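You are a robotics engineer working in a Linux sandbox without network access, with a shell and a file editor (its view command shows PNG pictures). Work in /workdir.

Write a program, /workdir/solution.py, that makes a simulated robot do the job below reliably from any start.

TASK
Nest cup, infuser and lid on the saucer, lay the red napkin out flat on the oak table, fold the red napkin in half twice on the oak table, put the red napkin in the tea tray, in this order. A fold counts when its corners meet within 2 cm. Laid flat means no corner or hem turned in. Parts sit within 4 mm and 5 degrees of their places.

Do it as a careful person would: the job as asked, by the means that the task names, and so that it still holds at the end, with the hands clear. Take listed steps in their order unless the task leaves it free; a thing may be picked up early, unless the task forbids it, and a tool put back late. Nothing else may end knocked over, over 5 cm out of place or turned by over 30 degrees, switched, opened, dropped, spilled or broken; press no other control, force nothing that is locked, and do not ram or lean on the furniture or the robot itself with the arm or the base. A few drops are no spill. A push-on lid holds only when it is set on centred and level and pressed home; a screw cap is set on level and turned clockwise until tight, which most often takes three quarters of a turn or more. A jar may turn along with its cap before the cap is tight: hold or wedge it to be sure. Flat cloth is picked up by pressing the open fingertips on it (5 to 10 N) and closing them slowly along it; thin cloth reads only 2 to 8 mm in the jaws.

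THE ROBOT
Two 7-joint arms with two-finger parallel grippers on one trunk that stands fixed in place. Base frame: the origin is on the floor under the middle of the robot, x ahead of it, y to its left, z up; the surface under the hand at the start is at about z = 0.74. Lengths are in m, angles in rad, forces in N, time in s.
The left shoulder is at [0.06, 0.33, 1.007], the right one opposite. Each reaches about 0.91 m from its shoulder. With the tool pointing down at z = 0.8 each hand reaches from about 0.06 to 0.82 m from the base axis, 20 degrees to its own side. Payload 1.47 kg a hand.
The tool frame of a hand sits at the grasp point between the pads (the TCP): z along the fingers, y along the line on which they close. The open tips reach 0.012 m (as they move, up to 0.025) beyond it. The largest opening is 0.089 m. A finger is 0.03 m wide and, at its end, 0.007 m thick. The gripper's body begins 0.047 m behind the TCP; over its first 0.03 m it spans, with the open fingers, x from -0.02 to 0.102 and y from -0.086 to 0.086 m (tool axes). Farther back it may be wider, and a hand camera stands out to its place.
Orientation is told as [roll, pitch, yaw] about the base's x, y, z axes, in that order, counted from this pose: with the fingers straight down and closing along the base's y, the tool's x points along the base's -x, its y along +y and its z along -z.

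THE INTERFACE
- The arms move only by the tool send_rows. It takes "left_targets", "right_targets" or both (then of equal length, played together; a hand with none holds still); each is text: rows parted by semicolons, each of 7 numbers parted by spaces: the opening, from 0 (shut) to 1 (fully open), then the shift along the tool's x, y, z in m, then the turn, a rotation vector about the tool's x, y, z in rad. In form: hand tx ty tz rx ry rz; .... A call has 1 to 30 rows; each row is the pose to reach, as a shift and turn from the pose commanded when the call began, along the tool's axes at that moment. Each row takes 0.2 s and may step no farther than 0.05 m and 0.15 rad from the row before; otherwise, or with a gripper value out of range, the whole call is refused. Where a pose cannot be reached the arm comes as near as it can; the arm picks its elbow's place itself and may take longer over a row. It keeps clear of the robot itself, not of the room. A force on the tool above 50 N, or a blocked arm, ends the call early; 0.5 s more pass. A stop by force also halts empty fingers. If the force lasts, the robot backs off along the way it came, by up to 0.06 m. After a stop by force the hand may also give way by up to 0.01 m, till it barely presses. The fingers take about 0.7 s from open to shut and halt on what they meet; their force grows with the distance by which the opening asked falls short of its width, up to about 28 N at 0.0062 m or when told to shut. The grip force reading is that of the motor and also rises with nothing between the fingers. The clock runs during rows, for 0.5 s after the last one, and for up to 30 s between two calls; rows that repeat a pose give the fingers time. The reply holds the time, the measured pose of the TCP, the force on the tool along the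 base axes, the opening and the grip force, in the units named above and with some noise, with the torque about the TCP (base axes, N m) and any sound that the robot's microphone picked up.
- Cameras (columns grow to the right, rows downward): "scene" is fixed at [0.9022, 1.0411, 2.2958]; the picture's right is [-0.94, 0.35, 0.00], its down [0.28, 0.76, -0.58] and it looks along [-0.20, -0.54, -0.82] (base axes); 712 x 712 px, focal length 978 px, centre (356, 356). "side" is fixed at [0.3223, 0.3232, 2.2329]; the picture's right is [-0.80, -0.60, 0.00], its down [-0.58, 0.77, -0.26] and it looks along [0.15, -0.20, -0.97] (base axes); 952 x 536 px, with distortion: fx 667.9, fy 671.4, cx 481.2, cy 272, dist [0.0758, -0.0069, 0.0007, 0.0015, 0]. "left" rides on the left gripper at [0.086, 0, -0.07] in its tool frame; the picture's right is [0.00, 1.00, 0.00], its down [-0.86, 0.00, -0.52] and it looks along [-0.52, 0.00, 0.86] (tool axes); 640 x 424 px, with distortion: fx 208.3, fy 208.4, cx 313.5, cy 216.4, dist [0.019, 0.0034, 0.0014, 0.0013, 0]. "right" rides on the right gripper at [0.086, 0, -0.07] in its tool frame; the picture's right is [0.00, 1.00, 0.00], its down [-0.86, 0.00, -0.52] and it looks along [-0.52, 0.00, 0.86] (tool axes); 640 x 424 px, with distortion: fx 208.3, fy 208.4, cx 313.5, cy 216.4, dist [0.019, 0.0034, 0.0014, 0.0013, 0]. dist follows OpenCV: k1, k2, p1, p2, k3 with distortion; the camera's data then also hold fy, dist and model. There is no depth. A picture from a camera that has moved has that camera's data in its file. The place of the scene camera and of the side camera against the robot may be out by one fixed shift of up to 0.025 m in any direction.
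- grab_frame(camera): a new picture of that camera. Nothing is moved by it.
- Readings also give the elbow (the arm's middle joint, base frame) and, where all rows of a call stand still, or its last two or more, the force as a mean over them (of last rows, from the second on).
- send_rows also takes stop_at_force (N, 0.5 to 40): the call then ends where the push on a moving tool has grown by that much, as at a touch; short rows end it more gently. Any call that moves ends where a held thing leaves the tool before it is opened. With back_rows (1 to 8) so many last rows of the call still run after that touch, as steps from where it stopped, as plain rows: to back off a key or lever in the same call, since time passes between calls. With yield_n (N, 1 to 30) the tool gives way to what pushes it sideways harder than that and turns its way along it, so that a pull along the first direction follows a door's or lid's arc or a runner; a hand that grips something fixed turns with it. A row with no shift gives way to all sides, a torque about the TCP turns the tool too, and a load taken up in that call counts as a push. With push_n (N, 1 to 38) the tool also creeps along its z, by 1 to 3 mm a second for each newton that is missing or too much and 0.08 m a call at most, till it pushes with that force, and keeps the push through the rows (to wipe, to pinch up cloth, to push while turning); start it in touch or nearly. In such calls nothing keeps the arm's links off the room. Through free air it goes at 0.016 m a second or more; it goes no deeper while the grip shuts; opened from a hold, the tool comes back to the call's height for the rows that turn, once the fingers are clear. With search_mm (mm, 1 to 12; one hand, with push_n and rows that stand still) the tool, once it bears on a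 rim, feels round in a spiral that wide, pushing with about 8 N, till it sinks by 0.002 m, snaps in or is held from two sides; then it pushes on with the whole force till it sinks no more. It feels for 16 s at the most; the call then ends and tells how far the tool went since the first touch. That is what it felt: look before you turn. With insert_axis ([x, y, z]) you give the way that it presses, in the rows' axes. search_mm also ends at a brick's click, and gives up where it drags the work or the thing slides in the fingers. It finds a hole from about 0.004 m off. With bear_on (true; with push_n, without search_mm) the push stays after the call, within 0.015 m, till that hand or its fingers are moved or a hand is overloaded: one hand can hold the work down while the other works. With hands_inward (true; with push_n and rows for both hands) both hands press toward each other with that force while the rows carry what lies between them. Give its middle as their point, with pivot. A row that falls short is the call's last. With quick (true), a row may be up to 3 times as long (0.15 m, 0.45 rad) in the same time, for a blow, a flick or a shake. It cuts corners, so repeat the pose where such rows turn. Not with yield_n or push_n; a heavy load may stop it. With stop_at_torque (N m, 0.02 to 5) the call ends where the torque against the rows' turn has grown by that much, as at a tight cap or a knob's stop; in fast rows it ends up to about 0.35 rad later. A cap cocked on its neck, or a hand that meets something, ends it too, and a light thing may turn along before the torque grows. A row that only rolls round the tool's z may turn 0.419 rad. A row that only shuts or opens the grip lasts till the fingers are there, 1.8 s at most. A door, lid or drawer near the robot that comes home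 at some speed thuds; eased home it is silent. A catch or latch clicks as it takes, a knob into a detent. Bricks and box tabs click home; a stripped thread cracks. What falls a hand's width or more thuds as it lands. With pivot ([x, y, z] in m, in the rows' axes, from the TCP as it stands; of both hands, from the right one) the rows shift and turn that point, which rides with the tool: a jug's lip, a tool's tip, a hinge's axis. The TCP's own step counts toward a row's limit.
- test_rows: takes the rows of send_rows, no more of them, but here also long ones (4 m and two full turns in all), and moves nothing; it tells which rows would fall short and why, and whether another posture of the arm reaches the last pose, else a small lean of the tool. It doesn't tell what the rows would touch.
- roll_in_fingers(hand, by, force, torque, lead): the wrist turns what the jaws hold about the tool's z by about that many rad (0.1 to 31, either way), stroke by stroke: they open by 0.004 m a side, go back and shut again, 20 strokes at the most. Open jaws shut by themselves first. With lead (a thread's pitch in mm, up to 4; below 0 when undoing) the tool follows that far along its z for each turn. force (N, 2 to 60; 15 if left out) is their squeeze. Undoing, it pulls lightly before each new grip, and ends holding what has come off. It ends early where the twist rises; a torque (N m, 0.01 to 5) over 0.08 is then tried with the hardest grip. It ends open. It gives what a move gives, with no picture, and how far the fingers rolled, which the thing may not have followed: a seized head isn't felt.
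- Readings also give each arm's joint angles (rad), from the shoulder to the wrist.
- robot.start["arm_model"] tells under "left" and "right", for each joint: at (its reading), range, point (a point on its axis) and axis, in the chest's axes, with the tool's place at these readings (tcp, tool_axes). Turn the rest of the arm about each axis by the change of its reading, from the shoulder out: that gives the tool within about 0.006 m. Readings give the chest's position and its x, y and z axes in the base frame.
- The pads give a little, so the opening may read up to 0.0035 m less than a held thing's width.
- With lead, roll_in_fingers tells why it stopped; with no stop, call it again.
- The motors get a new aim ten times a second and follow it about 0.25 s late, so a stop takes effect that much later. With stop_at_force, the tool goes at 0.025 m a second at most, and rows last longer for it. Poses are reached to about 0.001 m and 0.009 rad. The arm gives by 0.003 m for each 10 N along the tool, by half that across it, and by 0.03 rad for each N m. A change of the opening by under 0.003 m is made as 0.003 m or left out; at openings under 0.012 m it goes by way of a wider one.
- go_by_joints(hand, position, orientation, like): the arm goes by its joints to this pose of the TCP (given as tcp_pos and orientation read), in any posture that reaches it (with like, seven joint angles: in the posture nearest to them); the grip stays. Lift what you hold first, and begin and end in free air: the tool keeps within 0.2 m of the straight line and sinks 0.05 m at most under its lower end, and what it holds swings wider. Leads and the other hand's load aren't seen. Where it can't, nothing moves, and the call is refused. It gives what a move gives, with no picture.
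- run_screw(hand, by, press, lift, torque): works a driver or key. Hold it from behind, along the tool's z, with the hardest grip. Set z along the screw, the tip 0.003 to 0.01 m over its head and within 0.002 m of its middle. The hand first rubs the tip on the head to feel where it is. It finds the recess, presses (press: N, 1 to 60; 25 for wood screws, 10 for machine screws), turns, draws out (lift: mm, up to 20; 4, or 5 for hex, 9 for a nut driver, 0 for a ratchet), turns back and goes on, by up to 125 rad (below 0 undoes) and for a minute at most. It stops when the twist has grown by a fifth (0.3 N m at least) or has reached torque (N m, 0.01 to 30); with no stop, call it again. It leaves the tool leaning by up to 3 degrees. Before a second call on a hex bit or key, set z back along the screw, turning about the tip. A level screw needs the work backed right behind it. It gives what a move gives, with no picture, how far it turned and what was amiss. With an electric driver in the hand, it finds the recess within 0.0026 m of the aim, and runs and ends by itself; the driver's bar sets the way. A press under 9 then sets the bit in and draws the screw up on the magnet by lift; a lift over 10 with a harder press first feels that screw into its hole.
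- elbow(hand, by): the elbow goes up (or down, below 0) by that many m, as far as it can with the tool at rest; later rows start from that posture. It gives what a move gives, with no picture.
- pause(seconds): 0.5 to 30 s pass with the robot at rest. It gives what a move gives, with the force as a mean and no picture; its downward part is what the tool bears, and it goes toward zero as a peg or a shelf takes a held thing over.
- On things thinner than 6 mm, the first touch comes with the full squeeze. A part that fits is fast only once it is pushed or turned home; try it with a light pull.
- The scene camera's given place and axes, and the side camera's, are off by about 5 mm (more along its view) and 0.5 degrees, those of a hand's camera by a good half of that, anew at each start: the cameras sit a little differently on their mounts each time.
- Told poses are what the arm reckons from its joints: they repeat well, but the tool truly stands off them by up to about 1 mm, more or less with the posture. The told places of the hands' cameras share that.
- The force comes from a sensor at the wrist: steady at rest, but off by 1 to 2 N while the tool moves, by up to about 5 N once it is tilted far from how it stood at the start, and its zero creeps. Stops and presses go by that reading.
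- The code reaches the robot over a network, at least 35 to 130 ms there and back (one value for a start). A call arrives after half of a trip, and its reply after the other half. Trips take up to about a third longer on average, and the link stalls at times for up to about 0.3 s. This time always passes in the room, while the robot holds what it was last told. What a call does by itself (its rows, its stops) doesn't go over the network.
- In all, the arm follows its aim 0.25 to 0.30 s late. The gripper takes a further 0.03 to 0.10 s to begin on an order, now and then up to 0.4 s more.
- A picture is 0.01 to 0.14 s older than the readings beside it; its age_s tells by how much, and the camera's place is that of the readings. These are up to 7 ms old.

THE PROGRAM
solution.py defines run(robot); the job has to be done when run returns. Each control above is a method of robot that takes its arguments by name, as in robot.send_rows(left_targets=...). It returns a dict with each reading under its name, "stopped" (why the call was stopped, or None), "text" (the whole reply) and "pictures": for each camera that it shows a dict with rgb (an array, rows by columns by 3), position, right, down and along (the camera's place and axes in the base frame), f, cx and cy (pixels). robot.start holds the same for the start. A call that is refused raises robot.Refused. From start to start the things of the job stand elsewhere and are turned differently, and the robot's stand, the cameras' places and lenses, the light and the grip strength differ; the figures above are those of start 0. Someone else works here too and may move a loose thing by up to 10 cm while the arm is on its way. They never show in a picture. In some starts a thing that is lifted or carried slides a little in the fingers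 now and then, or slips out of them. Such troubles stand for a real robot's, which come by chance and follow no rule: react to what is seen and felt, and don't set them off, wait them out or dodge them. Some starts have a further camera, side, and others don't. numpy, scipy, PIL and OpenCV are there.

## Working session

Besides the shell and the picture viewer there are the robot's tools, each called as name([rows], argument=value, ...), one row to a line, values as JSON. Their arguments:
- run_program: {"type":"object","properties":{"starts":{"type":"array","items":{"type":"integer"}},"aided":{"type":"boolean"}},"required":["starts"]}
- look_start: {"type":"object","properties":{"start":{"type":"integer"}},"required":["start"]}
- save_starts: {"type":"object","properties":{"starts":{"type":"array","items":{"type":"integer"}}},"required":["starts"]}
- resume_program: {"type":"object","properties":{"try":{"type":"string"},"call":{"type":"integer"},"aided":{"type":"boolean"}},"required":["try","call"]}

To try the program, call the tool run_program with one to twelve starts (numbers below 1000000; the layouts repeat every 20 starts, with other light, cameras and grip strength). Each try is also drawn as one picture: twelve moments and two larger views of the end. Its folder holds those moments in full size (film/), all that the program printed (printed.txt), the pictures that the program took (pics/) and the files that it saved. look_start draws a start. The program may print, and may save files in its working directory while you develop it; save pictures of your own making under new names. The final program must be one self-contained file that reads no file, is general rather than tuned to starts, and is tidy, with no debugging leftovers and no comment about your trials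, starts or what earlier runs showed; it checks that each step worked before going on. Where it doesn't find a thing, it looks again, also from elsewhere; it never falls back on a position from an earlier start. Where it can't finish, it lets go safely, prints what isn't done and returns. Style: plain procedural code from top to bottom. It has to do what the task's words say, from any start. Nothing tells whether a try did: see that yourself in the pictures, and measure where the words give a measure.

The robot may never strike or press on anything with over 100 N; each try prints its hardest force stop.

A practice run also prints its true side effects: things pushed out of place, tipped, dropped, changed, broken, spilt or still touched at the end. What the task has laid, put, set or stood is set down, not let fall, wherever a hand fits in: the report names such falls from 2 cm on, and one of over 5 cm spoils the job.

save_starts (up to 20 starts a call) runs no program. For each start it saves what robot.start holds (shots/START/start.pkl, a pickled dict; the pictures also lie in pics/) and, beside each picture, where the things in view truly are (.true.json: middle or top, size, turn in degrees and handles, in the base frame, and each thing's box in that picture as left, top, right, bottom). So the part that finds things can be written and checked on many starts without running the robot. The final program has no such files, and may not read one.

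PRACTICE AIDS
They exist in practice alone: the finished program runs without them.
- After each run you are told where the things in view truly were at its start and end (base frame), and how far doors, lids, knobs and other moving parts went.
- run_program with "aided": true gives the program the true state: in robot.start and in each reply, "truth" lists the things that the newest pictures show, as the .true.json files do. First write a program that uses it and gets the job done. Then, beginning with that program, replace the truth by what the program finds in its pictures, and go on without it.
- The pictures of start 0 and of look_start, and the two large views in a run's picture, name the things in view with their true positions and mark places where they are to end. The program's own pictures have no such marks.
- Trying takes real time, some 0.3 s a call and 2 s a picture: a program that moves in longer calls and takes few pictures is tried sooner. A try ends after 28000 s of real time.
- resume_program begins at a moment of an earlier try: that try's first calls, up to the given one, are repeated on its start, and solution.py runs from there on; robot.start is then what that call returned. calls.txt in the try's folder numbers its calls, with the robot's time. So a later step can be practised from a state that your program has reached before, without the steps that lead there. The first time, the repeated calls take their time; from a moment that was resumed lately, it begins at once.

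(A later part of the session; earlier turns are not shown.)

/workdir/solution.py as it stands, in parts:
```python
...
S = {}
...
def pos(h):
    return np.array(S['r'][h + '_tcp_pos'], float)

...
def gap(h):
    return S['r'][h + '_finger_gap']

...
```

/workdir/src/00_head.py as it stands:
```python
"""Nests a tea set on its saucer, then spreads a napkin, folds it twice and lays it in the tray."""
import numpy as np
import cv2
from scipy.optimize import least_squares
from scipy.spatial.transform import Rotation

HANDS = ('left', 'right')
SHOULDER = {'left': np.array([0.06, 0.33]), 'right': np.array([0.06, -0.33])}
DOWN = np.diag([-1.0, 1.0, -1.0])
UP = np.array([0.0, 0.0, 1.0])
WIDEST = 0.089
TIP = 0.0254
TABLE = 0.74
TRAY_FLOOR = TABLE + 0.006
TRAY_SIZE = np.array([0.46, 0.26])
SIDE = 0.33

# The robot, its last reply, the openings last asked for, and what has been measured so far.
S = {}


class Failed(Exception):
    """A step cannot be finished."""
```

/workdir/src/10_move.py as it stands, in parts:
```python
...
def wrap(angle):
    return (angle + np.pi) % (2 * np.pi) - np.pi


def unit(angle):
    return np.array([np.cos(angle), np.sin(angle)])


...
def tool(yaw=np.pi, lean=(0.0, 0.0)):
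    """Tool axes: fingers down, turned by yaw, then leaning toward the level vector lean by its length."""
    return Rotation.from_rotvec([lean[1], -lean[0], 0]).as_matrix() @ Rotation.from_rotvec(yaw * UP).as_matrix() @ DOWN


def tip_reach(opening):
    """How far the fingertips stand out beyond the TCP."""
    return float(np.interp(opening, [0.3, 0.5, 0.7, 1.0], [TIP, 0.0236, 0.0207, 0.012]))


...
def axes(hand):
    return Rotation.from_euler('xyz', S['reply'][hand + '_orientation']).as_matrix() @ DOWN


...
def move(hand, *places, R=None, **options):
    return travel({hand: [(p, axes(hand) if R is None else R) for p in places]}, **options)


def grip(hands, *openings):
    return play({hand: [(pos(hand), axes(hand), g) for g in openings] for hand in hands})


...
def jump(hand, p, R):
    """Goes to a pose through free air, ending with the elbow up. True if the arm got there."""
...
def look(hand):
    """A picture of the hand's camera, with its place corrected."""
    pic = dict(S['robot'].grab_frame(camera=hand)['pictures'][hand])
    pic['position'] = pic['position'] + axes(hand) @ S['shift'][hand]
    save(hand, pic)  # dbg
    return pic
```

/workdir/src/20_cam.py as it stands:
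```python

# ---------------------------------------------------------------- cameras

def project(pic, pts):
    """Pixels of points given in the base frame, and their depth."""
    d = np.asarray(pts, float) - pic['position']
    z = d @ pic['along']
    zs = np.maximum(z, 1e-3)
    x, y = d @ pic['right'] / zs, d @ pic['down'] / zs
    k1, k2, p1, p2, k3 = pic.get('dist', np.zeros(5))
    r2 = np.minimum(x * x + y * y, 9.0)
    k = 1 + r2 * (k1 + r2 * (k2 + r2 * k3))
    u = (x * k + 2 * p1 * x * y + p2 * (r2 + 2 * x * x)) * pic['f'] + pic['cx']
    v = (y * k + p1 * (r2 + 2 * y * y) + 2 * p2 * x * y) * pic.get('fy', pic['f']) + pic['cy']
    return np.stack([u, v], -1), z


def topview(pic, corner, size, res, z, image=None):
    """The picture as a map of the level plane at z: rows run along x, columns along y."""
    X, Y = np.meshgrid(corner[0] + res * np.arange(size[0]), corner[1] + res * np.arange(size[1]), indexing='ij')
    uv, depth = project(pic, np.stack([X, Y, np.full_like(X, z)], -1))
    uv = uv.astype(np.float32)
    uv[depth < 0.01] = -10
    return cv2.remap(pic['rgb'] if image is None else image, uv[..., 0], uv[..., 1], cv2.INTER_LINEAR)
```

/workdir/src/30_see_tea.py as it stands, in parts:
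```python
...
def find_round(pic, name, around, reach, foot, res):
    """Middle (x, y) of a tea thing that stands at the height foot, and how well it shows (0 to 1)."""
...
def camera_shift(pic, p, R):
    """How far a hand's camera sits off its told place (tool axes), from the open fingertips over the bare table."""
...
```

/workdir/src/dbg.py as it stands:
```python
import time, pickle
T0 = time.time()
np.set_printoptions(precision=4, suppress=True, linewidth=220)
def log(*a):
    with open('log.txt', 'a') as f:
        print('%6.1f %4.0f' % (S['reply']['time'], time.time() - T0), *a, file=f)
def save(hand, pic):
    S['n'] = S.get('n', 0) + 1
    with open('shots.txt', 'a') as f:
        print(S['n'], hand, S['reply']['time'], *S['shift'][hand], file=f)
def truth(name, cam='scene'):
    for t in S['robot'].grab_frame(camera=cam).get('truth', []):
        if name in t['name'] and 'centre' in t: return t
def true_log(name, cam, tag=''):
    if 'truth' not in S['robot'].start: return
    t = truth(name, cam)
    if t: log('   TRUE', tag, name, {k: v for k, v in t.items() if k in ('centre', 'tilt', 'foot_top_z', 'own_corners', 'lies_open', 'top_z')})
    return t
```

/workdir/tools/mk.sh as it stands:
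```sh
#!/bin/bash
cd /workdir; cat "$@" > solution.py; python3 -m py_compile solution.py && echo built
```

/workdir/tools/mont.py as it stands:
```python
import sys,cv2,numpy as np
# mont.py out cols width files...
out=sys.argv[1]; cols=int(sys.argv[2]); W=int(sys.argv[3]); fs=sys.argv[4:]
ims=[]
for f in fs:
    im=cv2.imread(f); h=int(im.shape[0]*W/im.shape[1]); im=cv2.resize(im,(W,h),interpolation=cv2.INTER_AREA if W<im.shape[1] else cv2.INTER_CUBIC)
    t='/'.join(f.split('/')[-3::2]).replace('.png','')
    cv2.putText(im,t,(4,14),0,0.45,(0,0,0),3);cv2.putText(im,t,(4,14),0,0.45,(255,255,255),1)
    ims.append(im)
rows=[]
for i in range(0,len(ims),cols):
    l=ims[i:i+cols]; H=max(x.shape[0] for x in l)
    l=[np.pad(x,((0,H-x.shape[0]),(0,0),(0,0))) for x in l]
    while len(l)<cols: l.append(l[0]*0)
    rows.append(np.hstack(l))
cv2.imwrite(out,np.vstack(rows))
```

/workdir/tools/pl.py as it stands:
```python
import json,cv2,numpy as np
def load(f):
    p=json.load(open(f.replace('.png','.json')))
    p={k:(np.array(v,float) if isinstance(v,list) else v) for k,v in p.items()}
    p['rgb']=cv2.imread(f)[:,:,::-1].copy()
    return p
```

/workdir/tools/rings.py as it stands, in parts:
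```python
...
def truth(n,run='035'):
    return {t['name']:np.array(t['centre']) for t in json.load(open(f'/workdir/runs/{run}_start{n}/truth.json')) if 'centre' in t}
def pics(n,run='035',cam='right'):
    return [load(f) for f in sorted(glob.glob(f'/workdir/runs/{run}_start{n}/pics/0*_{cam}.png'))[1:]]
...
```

```bash
cd /workdir && cat exp/d1.py; cat tools/t_tea.py tools/rings.py; cat shots/0/pics/000_scene.true.json | python3 -c "
import json,sys
d=json.load(sys.stdin)
for t in (d if isinstance(d,list) else d.get('things',d)): print(t)
"
```

```text
import json
def run(robot):
    begin(robot)
    if pos('right')[1] < -0.4: move('right', A([0.42, -0.35, 1.08]))
    jump('left', A([0.60, 0.32, 1.08]), rot(np.pi))
    jump('right', A([0.58, -0.25, 1.10]), rot(np.pi))
    rl = robot.grab_frame(camera='left'); rr = robot.grab_frame(camera='right'); rs = robot.grab_frame(camera='scene')
    T = {t['name']: t for r in (rs, rr) for t in r['truth'] if 'centre' in t}
    json.dump(rs['truth'] + rr['truth'] + rl['truth'], open('truth.json', 'w'))
    for nm, z in (('green cup', 0.88), ('steel infuser', 0.87), ('green lid', 0.87), ('saucer', 0.87)):
        c = T[nm]['centre']
        jump('right', A([c[0] - 0.02, c[1], z]), rot(np.pi))
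        r = robot.grab_frame(camera='right')
        print(nm, [(t['name'], t['centre']) for t in r['truth'] if 'centre' in t])
import sys; sys.path.insert(0,'/workdir/tools')
from rings import *
from scipy.spatial.transform import Rotation as Rot
from scipy.optimize import least_squares
exec(open('/workdir/src/30_see_tea.py').read())
R=Rot.from_euler('z',np.pi).as_matrix()@np.diag([-1.,1,-1])
NM={'cup':'green cup','infuser':'steel infuser','lid':'green lid','saucer':'saucer'}
for n in range(12):
    T=truth(n); P=pics(n); s=''
    for k,v in NM.items():
        c,q=find_round(P[0],k,[0.52,-0.25],0.42,0.746,0.002)
        s+=' %s %.2f %s'%(k,q,np.round((c-T[v][:2])*1000) if v in T else '?')
    sh=[camera_shift(p,p['position']-R@np.array([0.086,0,-0.07]),R) for p in P]
    print(n,s); print('    shifts',[None if x is None else np.round(x*1000,1).tolist() for x in sh])
    s=''
    for p,(k,v) in zip(P[1:],NM.items()):
        c,q=find_round(p,k,T[v],0.03,0.746,0.0007)
        s+=' %s %.2f %s'%(k,q,np.round((c-T[v][:2])*1000,1))
    print('   ',s)
import sys,glob,json,numpy as np,cv2
sys.path.insert(0,'/workdir/tools')
from pl import load
exec(open('/workdir/src/20_cam.py').read())
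np.set_printoptions(precision=4,suppress=True,linewidth=200)
def truth(n,run='035'):
    return {t['name']:np.array(t['centre']) for t in json.load(open(f'/workdir/runs/{run}_start{n}/truth.json')) if 'centre' in t}
def pics(n,run='035',cam='right'):
    return [load(f) for f in sorted(glob.glob(f'/workdir/runs/{run}_start{n}/pics/0*_{cam}.png'))[1:]]
def profile(pic,c,z,rs):
    a=np.linspace(0,2*np.pi,90,endpoint=False)
    P=np.stack([c[0]+rs[:,None]*np.cos(a),c[1]+rs[:,None]*np.sin(a),np.full((len(rs),90),z)],-1)
    uv,_=project(pic,P); uv=uv.astype(np.float32)
    return cv2.remap(pic['rgb'],uv[...,0],uv[...,1],cv2.INTER_LINEAR)
if __name__=='__main__':
    rows=[]
    for n in (0,3,4,10):
        T=truth(n); P=pics(n); ims=[]
        for k,(nm,z) in zip((1,2,3,3,4),(('green cup',0.821),('steel infuser',0.809),('green lid',0.756),('green lid',0.777),('saucer',0.758))):
            c=T[nm]; res=0.0005; h=0.06
            im=topview(P[k],c[0]-h,c[1]-h,240,240,res,z)[::-1,::-1].copy()
            cv2.drawMarker(im,(119,119),(255,0,0),0,8)
            for r in (0.01,0.02,0.03,0.055): cv2.ellipse(im,(119,119),(int(r/res),int(r/res)),0,-8,8,(255,0,0)); cv2.ellipse(im,(119,119),(int(r/res),int(r/res)),0,172,188,(255,0,0));cv2.ellipse(im,(119,119),(int(r/res),int(r/res)),0,82,98,(255,0,0));cv2.ellipse(im,(119,119),(int(r/res),int(r/res)),0,262,278,(255,0,0))
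            ims.append(im)
        rows.append(np.hstack(ims))
    cv2.imwrite('/workdir/view/m.png',np.vstack(rows)[:,:,::-1])
{'name': 'green cup', 'centre': [0.584, -0.339, 0.783], 'size': [0.057, 0.057, 0.075], 'yaw': -108.0, 'tilt': 0, 'foot_top_z': [0.746, 0.821], 'box': [245, 215, 275, 256]}
{'name': 'steel infuser', 'centre': [0.48, -0.305, 0.777], 'size': [0.057, 0.057, 0.063], 'yaw': -108.0, 'tilt': 0, 'foot_top_z': [0.746, 0.809], 'box': [299, 217, 327, 255]}
{'name': 'green lid', 'centre': [0.563, -0.227, 0.761], 'size': [0.058, 0.058, 0.031], 'yaw': -108.0, 'tilt': 0, 'foot_top_z': [0.746, 0.777], 'box': [273, 271, 302, 294]}
{'name': 'red napkin', 'centre': [0.708, 0.429, 0.758], 'corners': [[0.563, 0.443, 0.745], [0.682, 0.284, 0.741], [0.813, 0.451, 0.752], [0.737, 0.511, 0.741]], 'top_z': 0.795, 'own_corners': [[0.748, 0.464, 0.741], [0.803, 0.397, 0.744], [0.682, 0.284, 0.741], [0.596, 0.501, 0.741]], 'lies_open': 0.32, 'box': [264, 515, 409, 645]}
{'name': 'oak table', 'top': [0.674, -0.085, 0.74], 'size': [1.24, 0.81], 'yaw': 90.0}
{'name': 'tea tray', 'top': [0.538, -0.303, 0.746], 'size': [0.446, 0.246], 'yaw': 72.0}
{'name': 'tea tray', 'centre': [0.538, -0.303, 0.751], 'size': [0.46, 0.26, 0.022], 'yaw': 72.0, 'tilt': 0, 'foot_top_z': [0.74, 0.762], 'box': [221, 173, 351, 345]}
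{'name': 'saucer', 'centre': [0.49, -0.453, 0.752], 'size': [0.11, 0.11, 0.012], 'yaw': -108.0, 'tilt': 0, 'foot_top_z': [0.746, 0.758], 'box': [263, 180, 313, 217]}
```

View /workdir/start0/pics/000_scene.png

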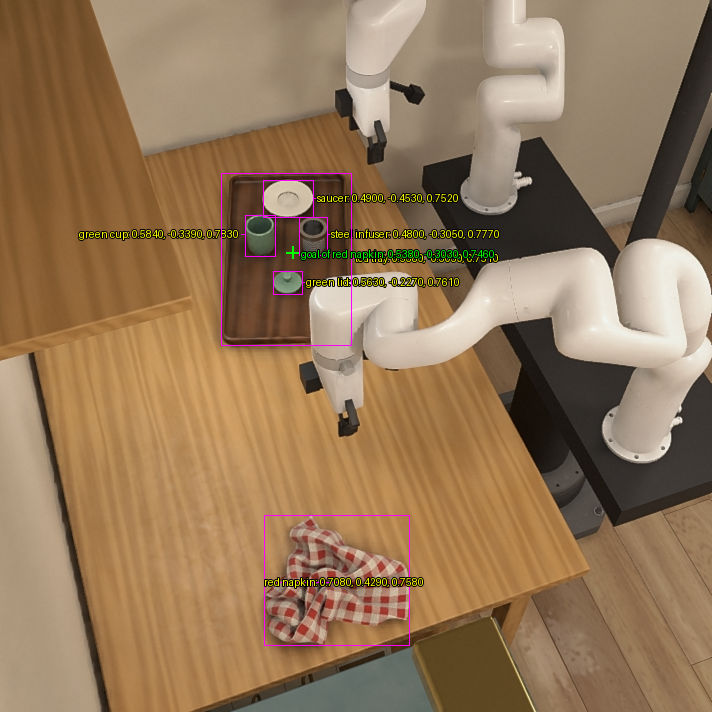

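View /workdir/view/lay.png

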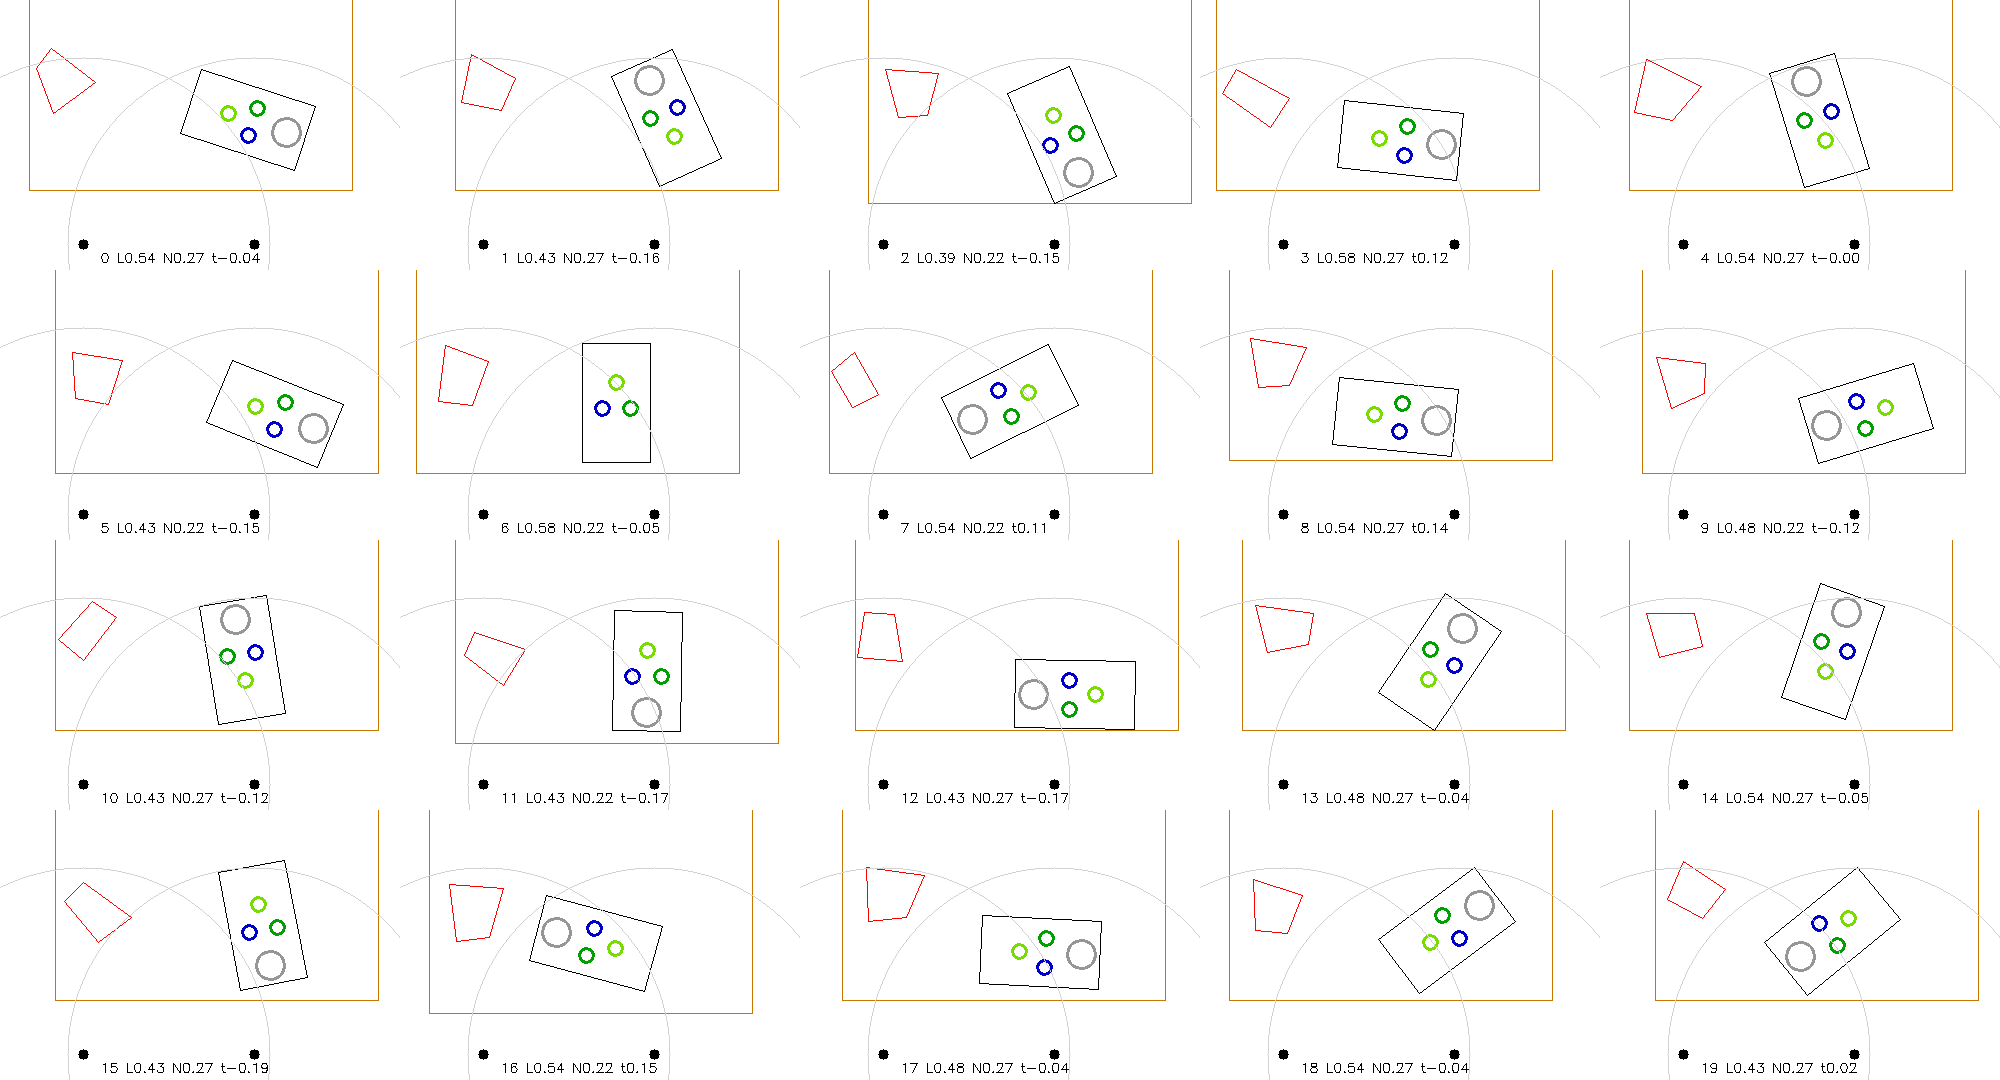

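```bash
cd /workdir && cat > src/25_survey.py <<'EOF'
# ---------------------------------------------------------------- seeing the table and the tray

def find_tray(pic):
    """The tray, a dark rectangle on the light table: its middle, its long direction and how well it shows."""
    res, corner = 0.005, np.array([0.10, -0.85])
    light = topview(pic, corner, (190, 250), res, TRAY_FLOOR + 0.008)[..., 0].astype(np.float32)
    seen = np.float32(light > 0)
    light = np.log(light + 10) * seen
    i, j = np.mgrid[-58:59, -58:59] * res
    best = (0.0, None, 0.0)
    for angle in np.radians(np.arange(0, 180, 2)):
        u, v = i * np.cos(angle) + j * np.sin(angle), j * np.cos(angle) - i * np.sin(angle)
        ends, flanks = np.abs(u) - TRAY_SIZE[0] / 2, np.abs(v) - TRAY_SIZE[1] / 2
        score = 0
        for out, span, sign in ((ends, flanks, u), (ends, flanks, -u), (flanks, ends, v), (flanks, ends, -v)):
            means = []
            for band in (out - 0.009, out + 0.009):
                k = np.float32((np.abs(band) < 0.008) & (span < -0.01) & (sign > 0))
                means.append(cv2.filter2D(light, -1, k) / np.maximum(cv2.filter2D(seen, -1, k), 0.3 * k.sum()))
            score = score + np.tanh((means[0] - means[1]) / 0.7) / 4
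        if score.max() > best[0]:
            best = (score.max(), corner + res * np.array(np.unravel_index(score.argmax(), score.shape)), angle)
    return best[1], best[2], best[0]


def find_left_edge(pic):
    """y of the table's left edge: where the colour of the wood ends, all along the table."""
    res, corner = 0.002, np.array([0.28, 0.20])
    top = topview(pic, corner, (250, 250), res, TABLE).astype(np.float32)
    smooth = cv2.GaussianBlur(top, (0, 0), 1)
    change = np.abs(smooth[:, 4:] - smooth[:, :-4]).sum(-1)
    line = np.median(change, axis=0)
    strong = np.nonzero(line > 0.4 * line.max())[0][0]
    return corner[1] + res * (strong + line[strong:strong + 5].argmax() + 2), line.max()
EOF
cat > tools/t_survey.py <<'EOF'
import sys,time; sys.path.insert(0,'/workdir/tools')
from rings import *
exec(open('/workdir/src/00_head.py').read())
exec(open('/workdir/src/25_survey.py').read())
for n in range(12):
    T=json.load(open(f'/workdir/runs/035_start{n}/truth.json'))
    tr=[t for t in T if t['name']=='tea tray' and 'centre' in t][0]; tb=[t for t in T if t['name']=='oak table'][0]
    t0=time.time(); c,a,q=find_tray(pics(n)[0]); t1=time.time()-t0
    e,s=find_left_edge(pics(n,cam='left')[0])
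    print(n,np.round((c-tr['centre'][:2])*1000),round((np.degrees(a)-tr['yaw']+90)%180-90,1),'%.2f %.1fs'%(q,t1),'edge %.3f %.0f'%(e-tb['top'][1]-0.62,s))
EOF
python3 tools/t_survey.py; python3 tools/mont.py view/m.png 4 400 $(for n in 0 1 2 3 4 5 6 7 8 9 10 11; do ls runs/035_start$n/pics/0*_left.png | sed -n 2p; done)
```

```text
0 [317. 698.] -72.0 0.71 3.2s edge 0.009 190
1 [303. 739.] 68.0 0.71 3.2s edge 0.007 221
2 [ 439. -493.] -23.0 0.69 3.2s edge 0.005 151
3 [380. 512.] -84.0 0.70 3.8s edge 0.009 204
4 [315. 559.] 75.0 0.70 4.3s edge 0.019 142
5 [-347.  183.] 22.0 0.71 3.9s edge 0.007 193
6 [356. 568.] 0.0 0.70 3.3s edge 0.007 321
7 [341. 507.] -24.0 0.70 4.0s edge 0.007 215
8 [425. 498.] -84.0 0.70 4.2s edge 0.009 405
9 [376. 723.] -15.0 0.70 3.9s edge 0.005 189
10 [321. 677.] -9.0 0.69 3.6s edge 0.027 193
11 [ 0. -4.] 1.0 0.72 4.0s edge 0.003 212
```

View /workdir/view/m.png

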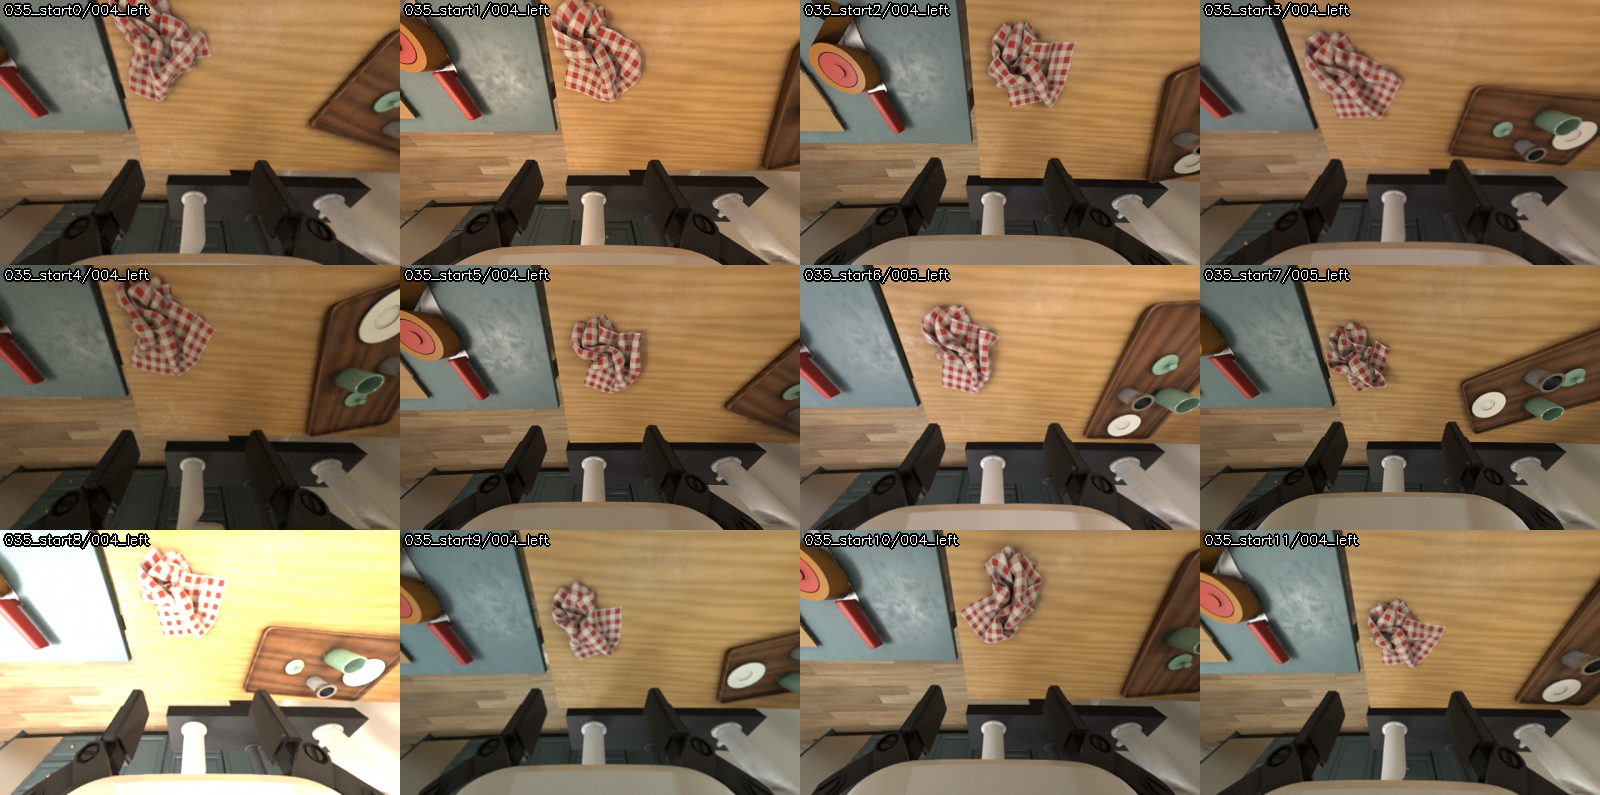

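```bash
cd /workdir && cat > src/25_survey.py <<'EOF'
# ---------------------------------------------------------------- seeing the table and the tray

def find_tray(pic):
    """The tray, a dark rectangle on the light table: its middle, its long direction and how well it shows."""
    res, corner = 0.005, np.array([0.10, -0.85])
    top = topview(pic, corner, (190, 250), res, TRAY_FLOOR + 0.01)[..., 0].astype(np.float32)
    seen = cv2.erode(np.uint8(top > 0), np.ones((7, 7)))
    light = cv2.GaussianBlur(np.log(top + 10), (0, 0), 1.2)
    rise = [cv2.Sobel(light, cv2.CV_32F, *order) / 8 * seen for order in ((0, 1), (1, 0))]
    i, j = np.mgrid[-56:57, -56:57] * res
    best = (0.0, None, 0.0)
    for angle in np.radians(np.arange(0, 180, 1.5)):
        score = 0
        for way, (length, width) in ((unit(angle), TRAY_SIZE), (unit(angle + np.pi / 2), TRAY_SIZE[::-1])):
            u, v = i * way[0] + j * way[1], j * way[0] - i * way[1]
            k = np.sign(u) * np.exp(-0.5 * ((np.abs(u) - length / 2) / 0.004) ** 2) * (np.abs(v) < width / 2 - 0.015)
            slope = np.tanh((rise[0] * way[0] + rise[1] * way[1]) / 0.12)
            score = score + cv2.filter2D(np.float32(slope), -1, np.float32(k / np.abs(k).sum() / 2))
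        if score.max() > best[0]:
            best = (score.max(), corner + res * np.array(np.unravel_index(score.argmax(), score.shape)), angle)
    return best[1], best[2], best[0]


def find_left_edge(pic):
    """y of the table's left edge: the first change of colour that runs all along the table. None if there is none."""
    res, corner = 0.002, np.array([0.28, 0.24])
    top = cv2.GaussianBlur(topview(pic, corner, (250, 230), res, TABLE).astype(np.float32), (0, 0), 1)
    change = np.abs(top[:, 4:] - top[:, :-4]).sum(-1) / (top[:, :-4].sum(-1) + 30)
    line = np.percentile(change, 35, axis=0)
    if line.max() < 0.12:
        return None
    first = np.argmax(line > 0.12)
    return corner[1] + res * (first + line[first:first + 4].argmax() + 2)
EOF
sed -i 's/e,s=find_left_edge(\(.*\))/e=find_left_edge(\1);s=0/' tools/t_survey.py; python3 tools/t_survey.py
```

```text
Traceback (most recent call last):
  File "/workdir/tools/t_survey.py", line 8, in <module>
    t0=time.time(); c,a,q=find_tray(pics(n)[0]); t1=time.time()-t0
                          ~~~~~~~~~^^^^^^^^^^^^
  File "<string>", line 14, in find_tray
NameError: name 'unit' is not defined
```

```bash
cd /workdir && sed -i "s#^exec(open('/workdir/src/25_survey.py').read())#exec(open('/workdir/src/10_move.py').read()); exec(open('/workdir/src/25_survey.py').read())#" tools/t_survey.py; python3 tools/t_survey.py
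```

```text
0 [2. 3.] 0.0 0.81 0.9s edge 0.007 0Traceback (most recent call last):
  File "/workdir/tools/t_survey.py", line 10, in <module>
    print(n,np.round((c-tr['centre'][:2])*1000),round((np.degrees(a)-tr['yaw']+90)%180-90,1),'%.2f %.1fs'%(q,t1),'edge %.3f %.0f'%(e-tb['top'][1]-0.62,s))
                                                                                                                                   ~^~~~~~~~~~~~~
TypeError: unsupported operand type(s) for -: 'NoneType' and 'float'
```

```bash
cd /workdir && cat > /tmp/a.py <<'EOF'
import sys,time; sys.path.insert(0,'/workdir/tools')
from rings import *
ims=[]
for n in range(12):
    T=json.load(open(f'/workdir/runs/035_start{n}/truth.json')); tb=[t for t in T if t['name']=='oak table'][0]
    e=tb['top'][1]+0.62
    top=topview(pics(n,cam='left')[0],[0.25,e-0.06],(550,120),0.001,0.74)[::-1,::-1].copy()
    top[::10,59]=(255,0,255)
    ims.append(top); ims.append(top[:,:4]*0)
cv2.imwrite('/workdir/view/m.png',np.hstack(ims)[:,:,::-1])
EOF
python3 /tmp/a.py
```

```text
(no output)
```

View /workdir/view/m.png

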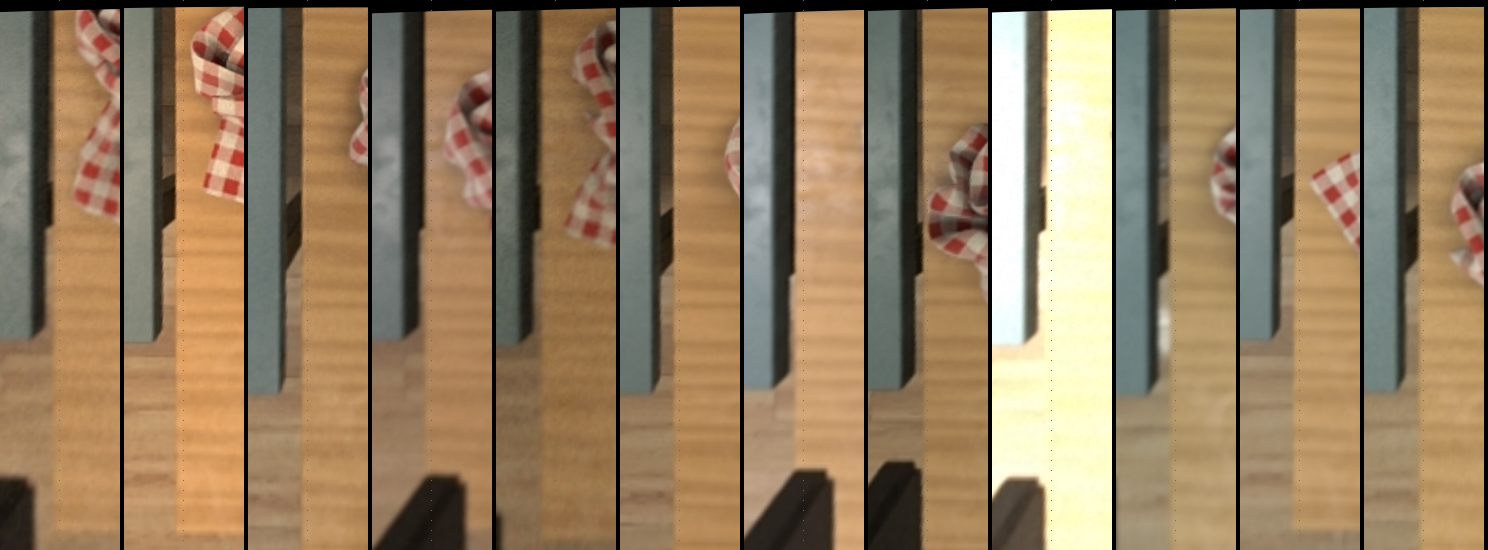

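```bash
cd /workdir && python3 - <<'EOF'
s=open('src/25_survey.py').read()
s=s.replace("res, corner = 0.002, np.array([0.28, 0.24])","res, corner = 0.002, np.array([0.42, 0.24])").replace("(250, 230)","(180, 230)").replace("np.percentile(change, 35, axis=0)","np.percentile(change, 40, axis=0)")
s=s.replace("0.12:\n        return None","0.10:\n        return None").replace("line > 0.12","line > 0.10")
open('src/25_survey.py','w').write(s)
EOF
python3 tools/t_survey.py
```

```text
0 [2. 3.] 0.0 0.81 0.9s edge 0.009 0
1 [-2.  4.] 1.5 0.70 0.9s edge 0.007 0
2 [-1.  7.] -0.5 0.69 0.8s edge 0.005 0
3 [ 5. -3.] 0.0 0.77 0.8s edge 0.009 0
4 [ 0. -1.] 1.0 0.68 0.8s edge 0.017 0
5 [ 3. -2.] 1.0 0.78 0.8s edge 0.007 0
6 [1. 3.] 0.0 0.75 0.9s edge 0.009 0
7 [-4.  2.] -0.5 0.77 0.9s edge 0.007 0
8 [ 5. -2.] 0.0 0.74 0.8s edge 0.009 0
9 [ 6. -2.] -0.5 0.76 0.8s edge 0.005 0
10 [-4.  7.] 0.0 0.66 0.8s edge 0.005 0
11 [ 0. -4.] -0.5 0.84 0.7s edge 0.005 0
```

```bash
cd /workdir && cat > src/50_survey.py <<'EOF'
# ---------------------------------------------------------------- looking round

PARK = {'left': np.array([0.42, 0.46, 1.10]), 'right': np.array([0.45, -0.36, 1.10])}
TRAY_VIEWS = [(0.58, -0.25, 1.10), (0.60, -0.08, 1.06), (0.60, -0.42, 1.06), (0.45, -0.25, 1.06)]


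def go(hand, p, R):
    """Goes to a pose through free air, by the joints if it is far or turned much."""
    turn = Rotation.from_matrix(axes(hand).T @ R).magnitude()
    if (turn > 0.8 or np.linalg.norm(p - pos(hand)) > 0.25) and min(p[2], pos(hand)[2]) > 0.9 and jump(hand, p, R):
        return True
    return move(hand, p, R=R)


def park(hand):
    if pos(hand)[2] < 0.95:
        move(hand, at(pos(hand), 0.96))
    jump(hand, PARK[hand], tool()) or move(hand, PARK[hand], R=tool())


def calibrate(hand, poses):
    """Measures where the hand's camera truly sits, from its own fingertips in front of the light table."""
    brightest = 0
    for p, R in poses:
        go(hand, p, R)
        pic = look(hand)
        brightest = np.maximum(brightest, pic['rgb'])
        shift = camera_shift(dict(pic, rgb=brightest), pos(hand), axes(hand))
        log('shift', hand, shift)  # dbg
        if shift is not None:
            S['shift'][hand] = shift
            return


def survey():
    """Finds the tray and the free strip of table beside it."""
    grip(HANDS, 1.0)
    if pos('right')[1] < -0.4:
        move('right', PARK['right'])
    park('left')
    calibrate('right', [(np.array([x, y, 0.98]), tool(np.pi / 2)) for x, y in ((0.58, 0.02), (0.62, 0.04), (0.55, 0.0))])
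    for view in TRAY_VIEWS:
        go('right', np.array(view), tool())
        middle, angle, score = find_tray(look('right'))
        if score > 0.5:
            break
    else:
        raise Failed('the tea tray is not found')
    S['tray'], S['tray way'] = middle, unit(angle)
    for x, y in ((0.60, 0.36), (0.62, 0.48), (0.58, 0.28)):
        go('left', np.array([x, y, 1.08]), tool())
        S['edge'] = find_left_edge(look('left'))
        if S['edge']:
            break
    else:
        raise Failed("the table's edge is not found")
    calibrate('left', [(np.array([x, S['edge'] - dy, 0.91]), tool()) for x, dy in ((0.52, 0.2), (0.6, 0.19), (0.55, 0.23))])
    park('left')
    log('tray', middle, np.degrees(angle), score, 'edge', S['edge'])  # dbg

EOF
cat > src/55_tea.py <<'EOF'
# ---------------------------------------------------------------- nesting the tea things

HEIGHT = {'saucer': 0.012, 'cup': 0.075, 'infuser': 0.063, 'lid': 0.031}
NESTED_FOOT = {'saucer': TRAY_FLOOR, 'cup': 0.752, 'infuser': 0.775, 'lid': 0.835}
# For each thing: the width that is gripped, the opening to come with, and the fingertips' height over its foot.
GRASP = {'cup': (0.055, 0.88, 0.050), 'infuser': (0.057, 0.88, 0.054), 'lid': (0.016, 0.5, 0.021)}


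def find_in_tray(name, foot=TRAY_FLOOR):
    """Looks over the tray, from one place after another, till the thing shows."""
    for view in TRAY_VIEWS:
        go('right', np.array(view), tool())
        pic = look('right')
        S['places'] = {other: find_round(pic, other, S['tray'], 0.36, TRAY_FLOOR, 0.002) for other in HEIGHT}
        xy, score = find_round(pic, name, S['tray'], 0.36, foot, 0.002)
        log('find', name, xy, '%.2f' % score)  # dbg
        if score > 0.45:
            return xy
    raise Failed('the %s is not found' % name)


def find_near(pic, name, xy, foot, reach):
    """A thing's middle from close by, or None."""
    xy, score = find_round(pic, name, xy, reach, foot, 0.0015)
    if score > 0.3:
        xy, score = find_round(pic, name, xy, 0.005, foot, 0.0006)
    log('   near', name, xy, '%.2f' % score)  # dbg
    return xy if score > 0.3 else None


def free_yaw(name, xy):
    """The hand's turn that leaves the open fingers the most room."""
    others = [p for other, (p, score) in S['places'].items()
              if other not in (name, 'saucer') and score > 0.45 and np.linalg.norm(p - xy) > 0.04]

    def merit(yaw):
        fingers = [xy + side * 0.045 * unit(yaw + np.pi / 2) for side in (-1, 1)]
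        room = min([np.linalg.norm(f - p) for f in fingers for p in others] + [0.08])
        return room - 0.005 * abs(yaw - np.pi)

    return max(np.pi + np.linspace(-1.4, 1.4, 15), key=merit)


def pick(name, xy, foot):
    """Grips a tea thing from above and lifts it a little. True if it is in the hand."""
    width, opening, tips = GRASP[name]
    yaw = free_yaw(name, xy)
    R, z = tool(yaw), foot + tips + tip_reach(width / WIDEST)
    hover = max(foot + HEIGHT[name], TRAY_FLOOR + HEIGHT['cup']) + 0.05
    go('right', at(xy, max(hover, 0.93)), R)
    move('right', at(xy + 0.02 * unit(yaw), hover), opening=opening)
    for _ in range(4):
        seen = find_near(look('right'), name, xy, foot, 0.13)
        if seen is None:
            return False
        moved, xy = np.linalg.norm(seen - xy), seen
        if moved < 0.012:
            break
        move('right', at(xy + 0.02 * unit(yaw), hover))
    if abs(wrap(free_yaw(name, xy) - yaw)) > 0.6:
        return False
    move('right', at(xy, hover), at(xy, foot + HEIGHT[name] + 0.04))
    clear = move('right', at(xy, z), step=0.005, stop_at_force=4)
    seen = find_near(look('right'), name, xy, foot, 0.03) if clear else None
    if seen is None or np.linalg.norm(seen - xy) > 0.008:
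        move('right', at(xy, hover))
        return False
    if np.linalg.norm(seen - xy) > 0.001:
        move('right', at(seen, z))
    touch = width / WIDEST
    grip(['right'], touch + 0.1, touch + 0.04, touch - 0.02, 0.0)
    log('gripped', name, gap('right'))  # dbg
    if abs(gap('right') - width) < 0.007 and move('right', pos('right') + 0.02 * UP, step=0.01):
        return True
    grip(['right'], opening)
    move('right', at(pos('right'), hover))
    return False


def find_held(pic, name, foot):
    """Where the held thing's foot is, counted from the TCP, or None."""
    xy = find_near(pic, name, pos('right'), foot, 0.015)
    if xy is None:
        return None
    ray = (xy - pic['position'][:2]) / (foot + CIRCLES[name][0][1] - pic['position'][2])
    tries = [(*find_round(pic, name, xy + ray * dz, 0.002, foot + dz, 0.0006), dz) for dz in np.arange(-0.012, 0.0041, 0.001)]
    xy, score, dz = max(tries, key=lambda t: t[1])
    log('   held', name, (xy - pos('right')[:2]) * 1000, 'dz %.0f' % (dz * 1000), '%.2f' % score)  # dbg
    return at(xy, foot + dz) - pos('right')


def set_on(name, base, xy):
    """Sets the held thing on its base, which stands at about xy, and lets go. False if it left the hand before."""
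    width, opening, tips = GRASP[name]
    held = -(tips + tip_reach(width / WIDEST)) * UP
    rim = NESTED_FOOT[base] + HEIGHT[base]
    back = -axes('right')[:2, 0] * 0.035
    carry = max(rim, TRAY_FLOOR + HEIGHT['cup']) + 0.02 - held[2]
    move('right', at(pos('right'), carry), at(xy + back, carry), step=0.025)
    for _ in range(4):
        if gap('right') < width - 0.007:
            return False
        move('right', at(xy + back, rim + 0.04 - held[2]), step=0.025)
        pic = look('right')
        seen = find_near(pic, base, xy, NESTED_FOOT[base], 0.13)
        if seen is None:
            move('right', at(xy + back * 2, carry + 0.06))
            seen = find_near(look('right'), base, xy, NESTED_FOOT[base], 0.13)
            if seen is None:
                raise Failed('the %s is not found' % base)
        moved, xy = np.linalg.norm(seen - xy), seen
        if moved > 0.012:
            move('right', at(pos('right'), carry), at(xy + back, carry), step=0.025)
            continue
        seen = find_held(pic, name, (pos('right') + held)[2])
        held = held if seen is None else seen
        move('right', at(xy, rim + 0.03) - held, at(xy, rim + 0.006) - held, step=0.015)
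        move('right', at(xy, NESTED_FOOT[name] - 0.012) - held, step=0.004, stop_at_force=4)
        high = (pos('right') + held)[2] - NESTED_FOOT[name]
        log('down', name, 'high %.4f' % high, S['reply']['right_wrist_force'], gap('right'))  # dbg
        if high < 0.03:
            break
        move('right', at(pos('right'), rim + 0.04 - held[2]), step=0.015)
    touch = width / WIDEST
    grip(['right'], touch - 0.02, touch + 0.04, touch + 0.1, opening)
    move('right', pos('right') + 0.05 * UP, step=0.015)
    S['places'][base] = (xy, 1.0)
    return True


def nest_tea():
    for name, base in (('cup', 'saucer'), ('infuser', 'cup'), ('lid', 'infuser')):
        for _ in range(6):
            target = find_in_tray(base, NESTED_FOOT[base])
            if pick(name, find_in_tray(name), TRAY_FLOOR) and set_on(name, base, target):
                move('right', pos('right') + [0, 0, 0.01] - axes('right')[:, 0] * 0.02, opening=1.0)
                pic = look('right')
                find_near(pic, name, target, NESTED_FOOT[name], 0.03)
                find_near(pic, 'saucer', target, TRAY_FLOOR, 0.03)
                true_log(name, 'right'); true_log('saucer', 'right')  # dbg
                move('right', at(pos('right'), 0.96))
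                break
            move('right', at(pos('right'), 0.96), opening=1.0)
        else:
            raise Failed('the %s is not nested' % name)

EOF
cat > src/90_run.py <<'EOF'
# ---------------------------------------------------------------- the job

def begin(robot):
    S.update(robot=robot, reply=robot.start, opening={}, shift={})
    for hand in HANDS:
        S['opening'][hand] = min(1.0, gap(hand) / WIDEST)
        S['shift'][hand] = np.zeros(3)

EOF
cat > exp/t1.py <<'EOF'
def run(robot):
    begin(robot)
    try:
        survey()
        nest_tea()
        park('right')
    except Failed as e:
        print('FAILED', e)
EOF
cat > tools/b.sh <<'EOF'
#!/bin/bash
# build: all of src plus the given experiment files
cd /workdir; tools/mk.sh src/[0-9]*.py src/dbg.py "$@"
EOF
chmod +x tools/b.sh; tools/b.sh exp/t1.py
```

```text
built
```

run_program(starts=[0,1,4], aided=true)

```text
start 0: the program ran to its end; ended at 128 s after 97 calls; force stops 0; side effects: none; picture: runs/038_start0/film.png
truly, at the start (base frame, m): green cup middle [0.584, -0.339, 0.783], turned -108.0 degrees; steel infuser middle [0.48, -0.305, 0.777], turned -108.0 degrees; green lid middle [0.563, -0.227, 0.761], turned -108.0 degrees; red napkin middle [0.708, 0.429, 0.758], its own corners [[0.748, 0.464, 0.741], [0.803, 0.397, 0.744], [0.682, 0.284, 0.741], [0.596, 0.501, 0.741]], 32% lying open; oak table top [0.674, -0.085, 0.74], turned 90.0 degrees; tea tray top [0.538, -0.303, 0.746], turned 72.0 degrees; tea tray middle [0.538, -0.303, 0.751], turned 72.0 degrees; saucer middle [0.49, -0.453, 0.752], turned -108.0 degrees
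truly, at the end (base frame, m): green cup middle [0.49, -0.452, 0.787], turned -108.0 degrees; steel infuser middle [0.492, -0.452, 0.804], turned -108.0 degrees; green lid middle [0.493, -0.452, 0.844], turned -108.0 degrees; red napkin middle [0.708, 0.429, 0.758], its own corners [[0.748, 0.464, 0.741], [0.803, 0.397, 0.744], [0.682, 0.284, 0.741], [0.596, 0.501, 0.741]], 32% lying open; oak table top [0.674, -0.085, 0.74], turned 90.0 degrees; tea tray top [0.538, -0.303, 0.746], turned 72.0 degrees; saucer middle [0.49, -0.453, 0.752], turned -108.0 degrees; tea tray middle [0.538, -0.303, 0.751], turned 72.0 degrees

start 1: the program ran to its end; ended at 65 s after 53 calls; force stops 0; side effects: none; picture: runs/038_start1/film.png
truly, at the start (base frame, m): green cup middle [0.543, -0.315, 0.783], turned 24.0 degrees; steel infuser middle [0.588, -0.416, 0.777], turned 24.0 degrees; green lid middle [0.474, -0.406, 0.761], turned 24.0 degrees; red napkin middle [0.694, 0.325, 0.758], its own corners [[0.73, 0.369, 0.74], [0.781, 0.297, 0.741], [0.674, 0.232, 0.742], [0.607, 0.413, 0.741]], 33% lying open; oak table top [0.674, -0.185, 0.74], turned 90.0 degrees; tea tray top [0.547, -0.374, 0.746], turned -156.0 degrees; tea tray middle [0.547, -0.374, 0.751], turned -156.0 degrees; saucer middle [0.692, -0.31, 0.752], turned 24.0 degrees
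truly, at the end (base frame, m): green cup middle [0.506, -0.369, 0.775], turned 52.0 degrees; steel infuser middle [0.588, -0.416, 0.777], turned 24.0 degrees; green lid middle [0.473, -0.407, 0.761], turned 24.0 degrees; red napkin middle [0.694, 0.325, 0.758], its own corners [[0.73, 0.369, 0.74], [0.781, 0.297, 0.741], [0.674, 0.232, 0.742], [0.607, 0.413, 0.741]], 33% lying open; oak table top [0.674, -0.185, 0.74], turned 90.0 degrees; tea tray top [0.547, -0.374, 0.746], turned -156.0 degrees; tea tray middle [0.547, -0.374, 0.751], turned -156.0 degrees; saucer middle [0.689, -0.315, 0.752], turned 18.0 degrees
FAILED the cup is not found

start 4: the program ran to its end; ended at 105 s after 87 calls; force stops 0; side effects: none; picture: runs/038_start4/film.png
truly, at the start (base frame, m): green cup middle [0.538, -0.135, 0.783], turned 17.0 degrees; steel infuser middle [0.571, -0.24, 0.777], turned 17.0 degrees; green lid middle [0.459, -0.218, 0.761], turned 17.0 degrees; red napkin middle [0.672, 0.414, 0.755], its own corners [[0.716, 0.432, 0.742], [0.757, 0.375, 0.741], [0.666, 0.261, 0.741], [0.569, 0.518, 0.741]], 36% lying open; oak table top [0.674, -0.085, 0.74], turned 90.0 degrees; tea tray top [0.535, -0.194, 0.746], turned -163.0 degrees; tea tray middle [0.535, -0.194, 0.751], turned -163.0 degrees; saucer middle [0.686, -0.146, 0.752], turned 17.0 degrees
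truly, at the end (base frame, m): green cup middle [0.686, -0.147, 0.787], turned 17.0 degrees; steel infuser middle [0.688, -0.147, 0.804], turned 18.0 degrees; green lid middle [0.688, -0.147, 0.844], turned 17.0 degrees; red napkin middle [0.672, 0.414, 0.755], its own corners [[0.716, 0.432, 0.742], [0.757, 0.375, 0.741], [0.666, 0.261, 0.741], [0.569, 0.518, 0.741]], 36% lying open; oak table top [0.674, -0.085, 0.74], turned 90.0 degrees; tea tray top [0.535, -0.194, 0.746], turned -163.0 degrees; tea tray middle [0.535, -0.194, 0.751], turned -163.0 degrees
```

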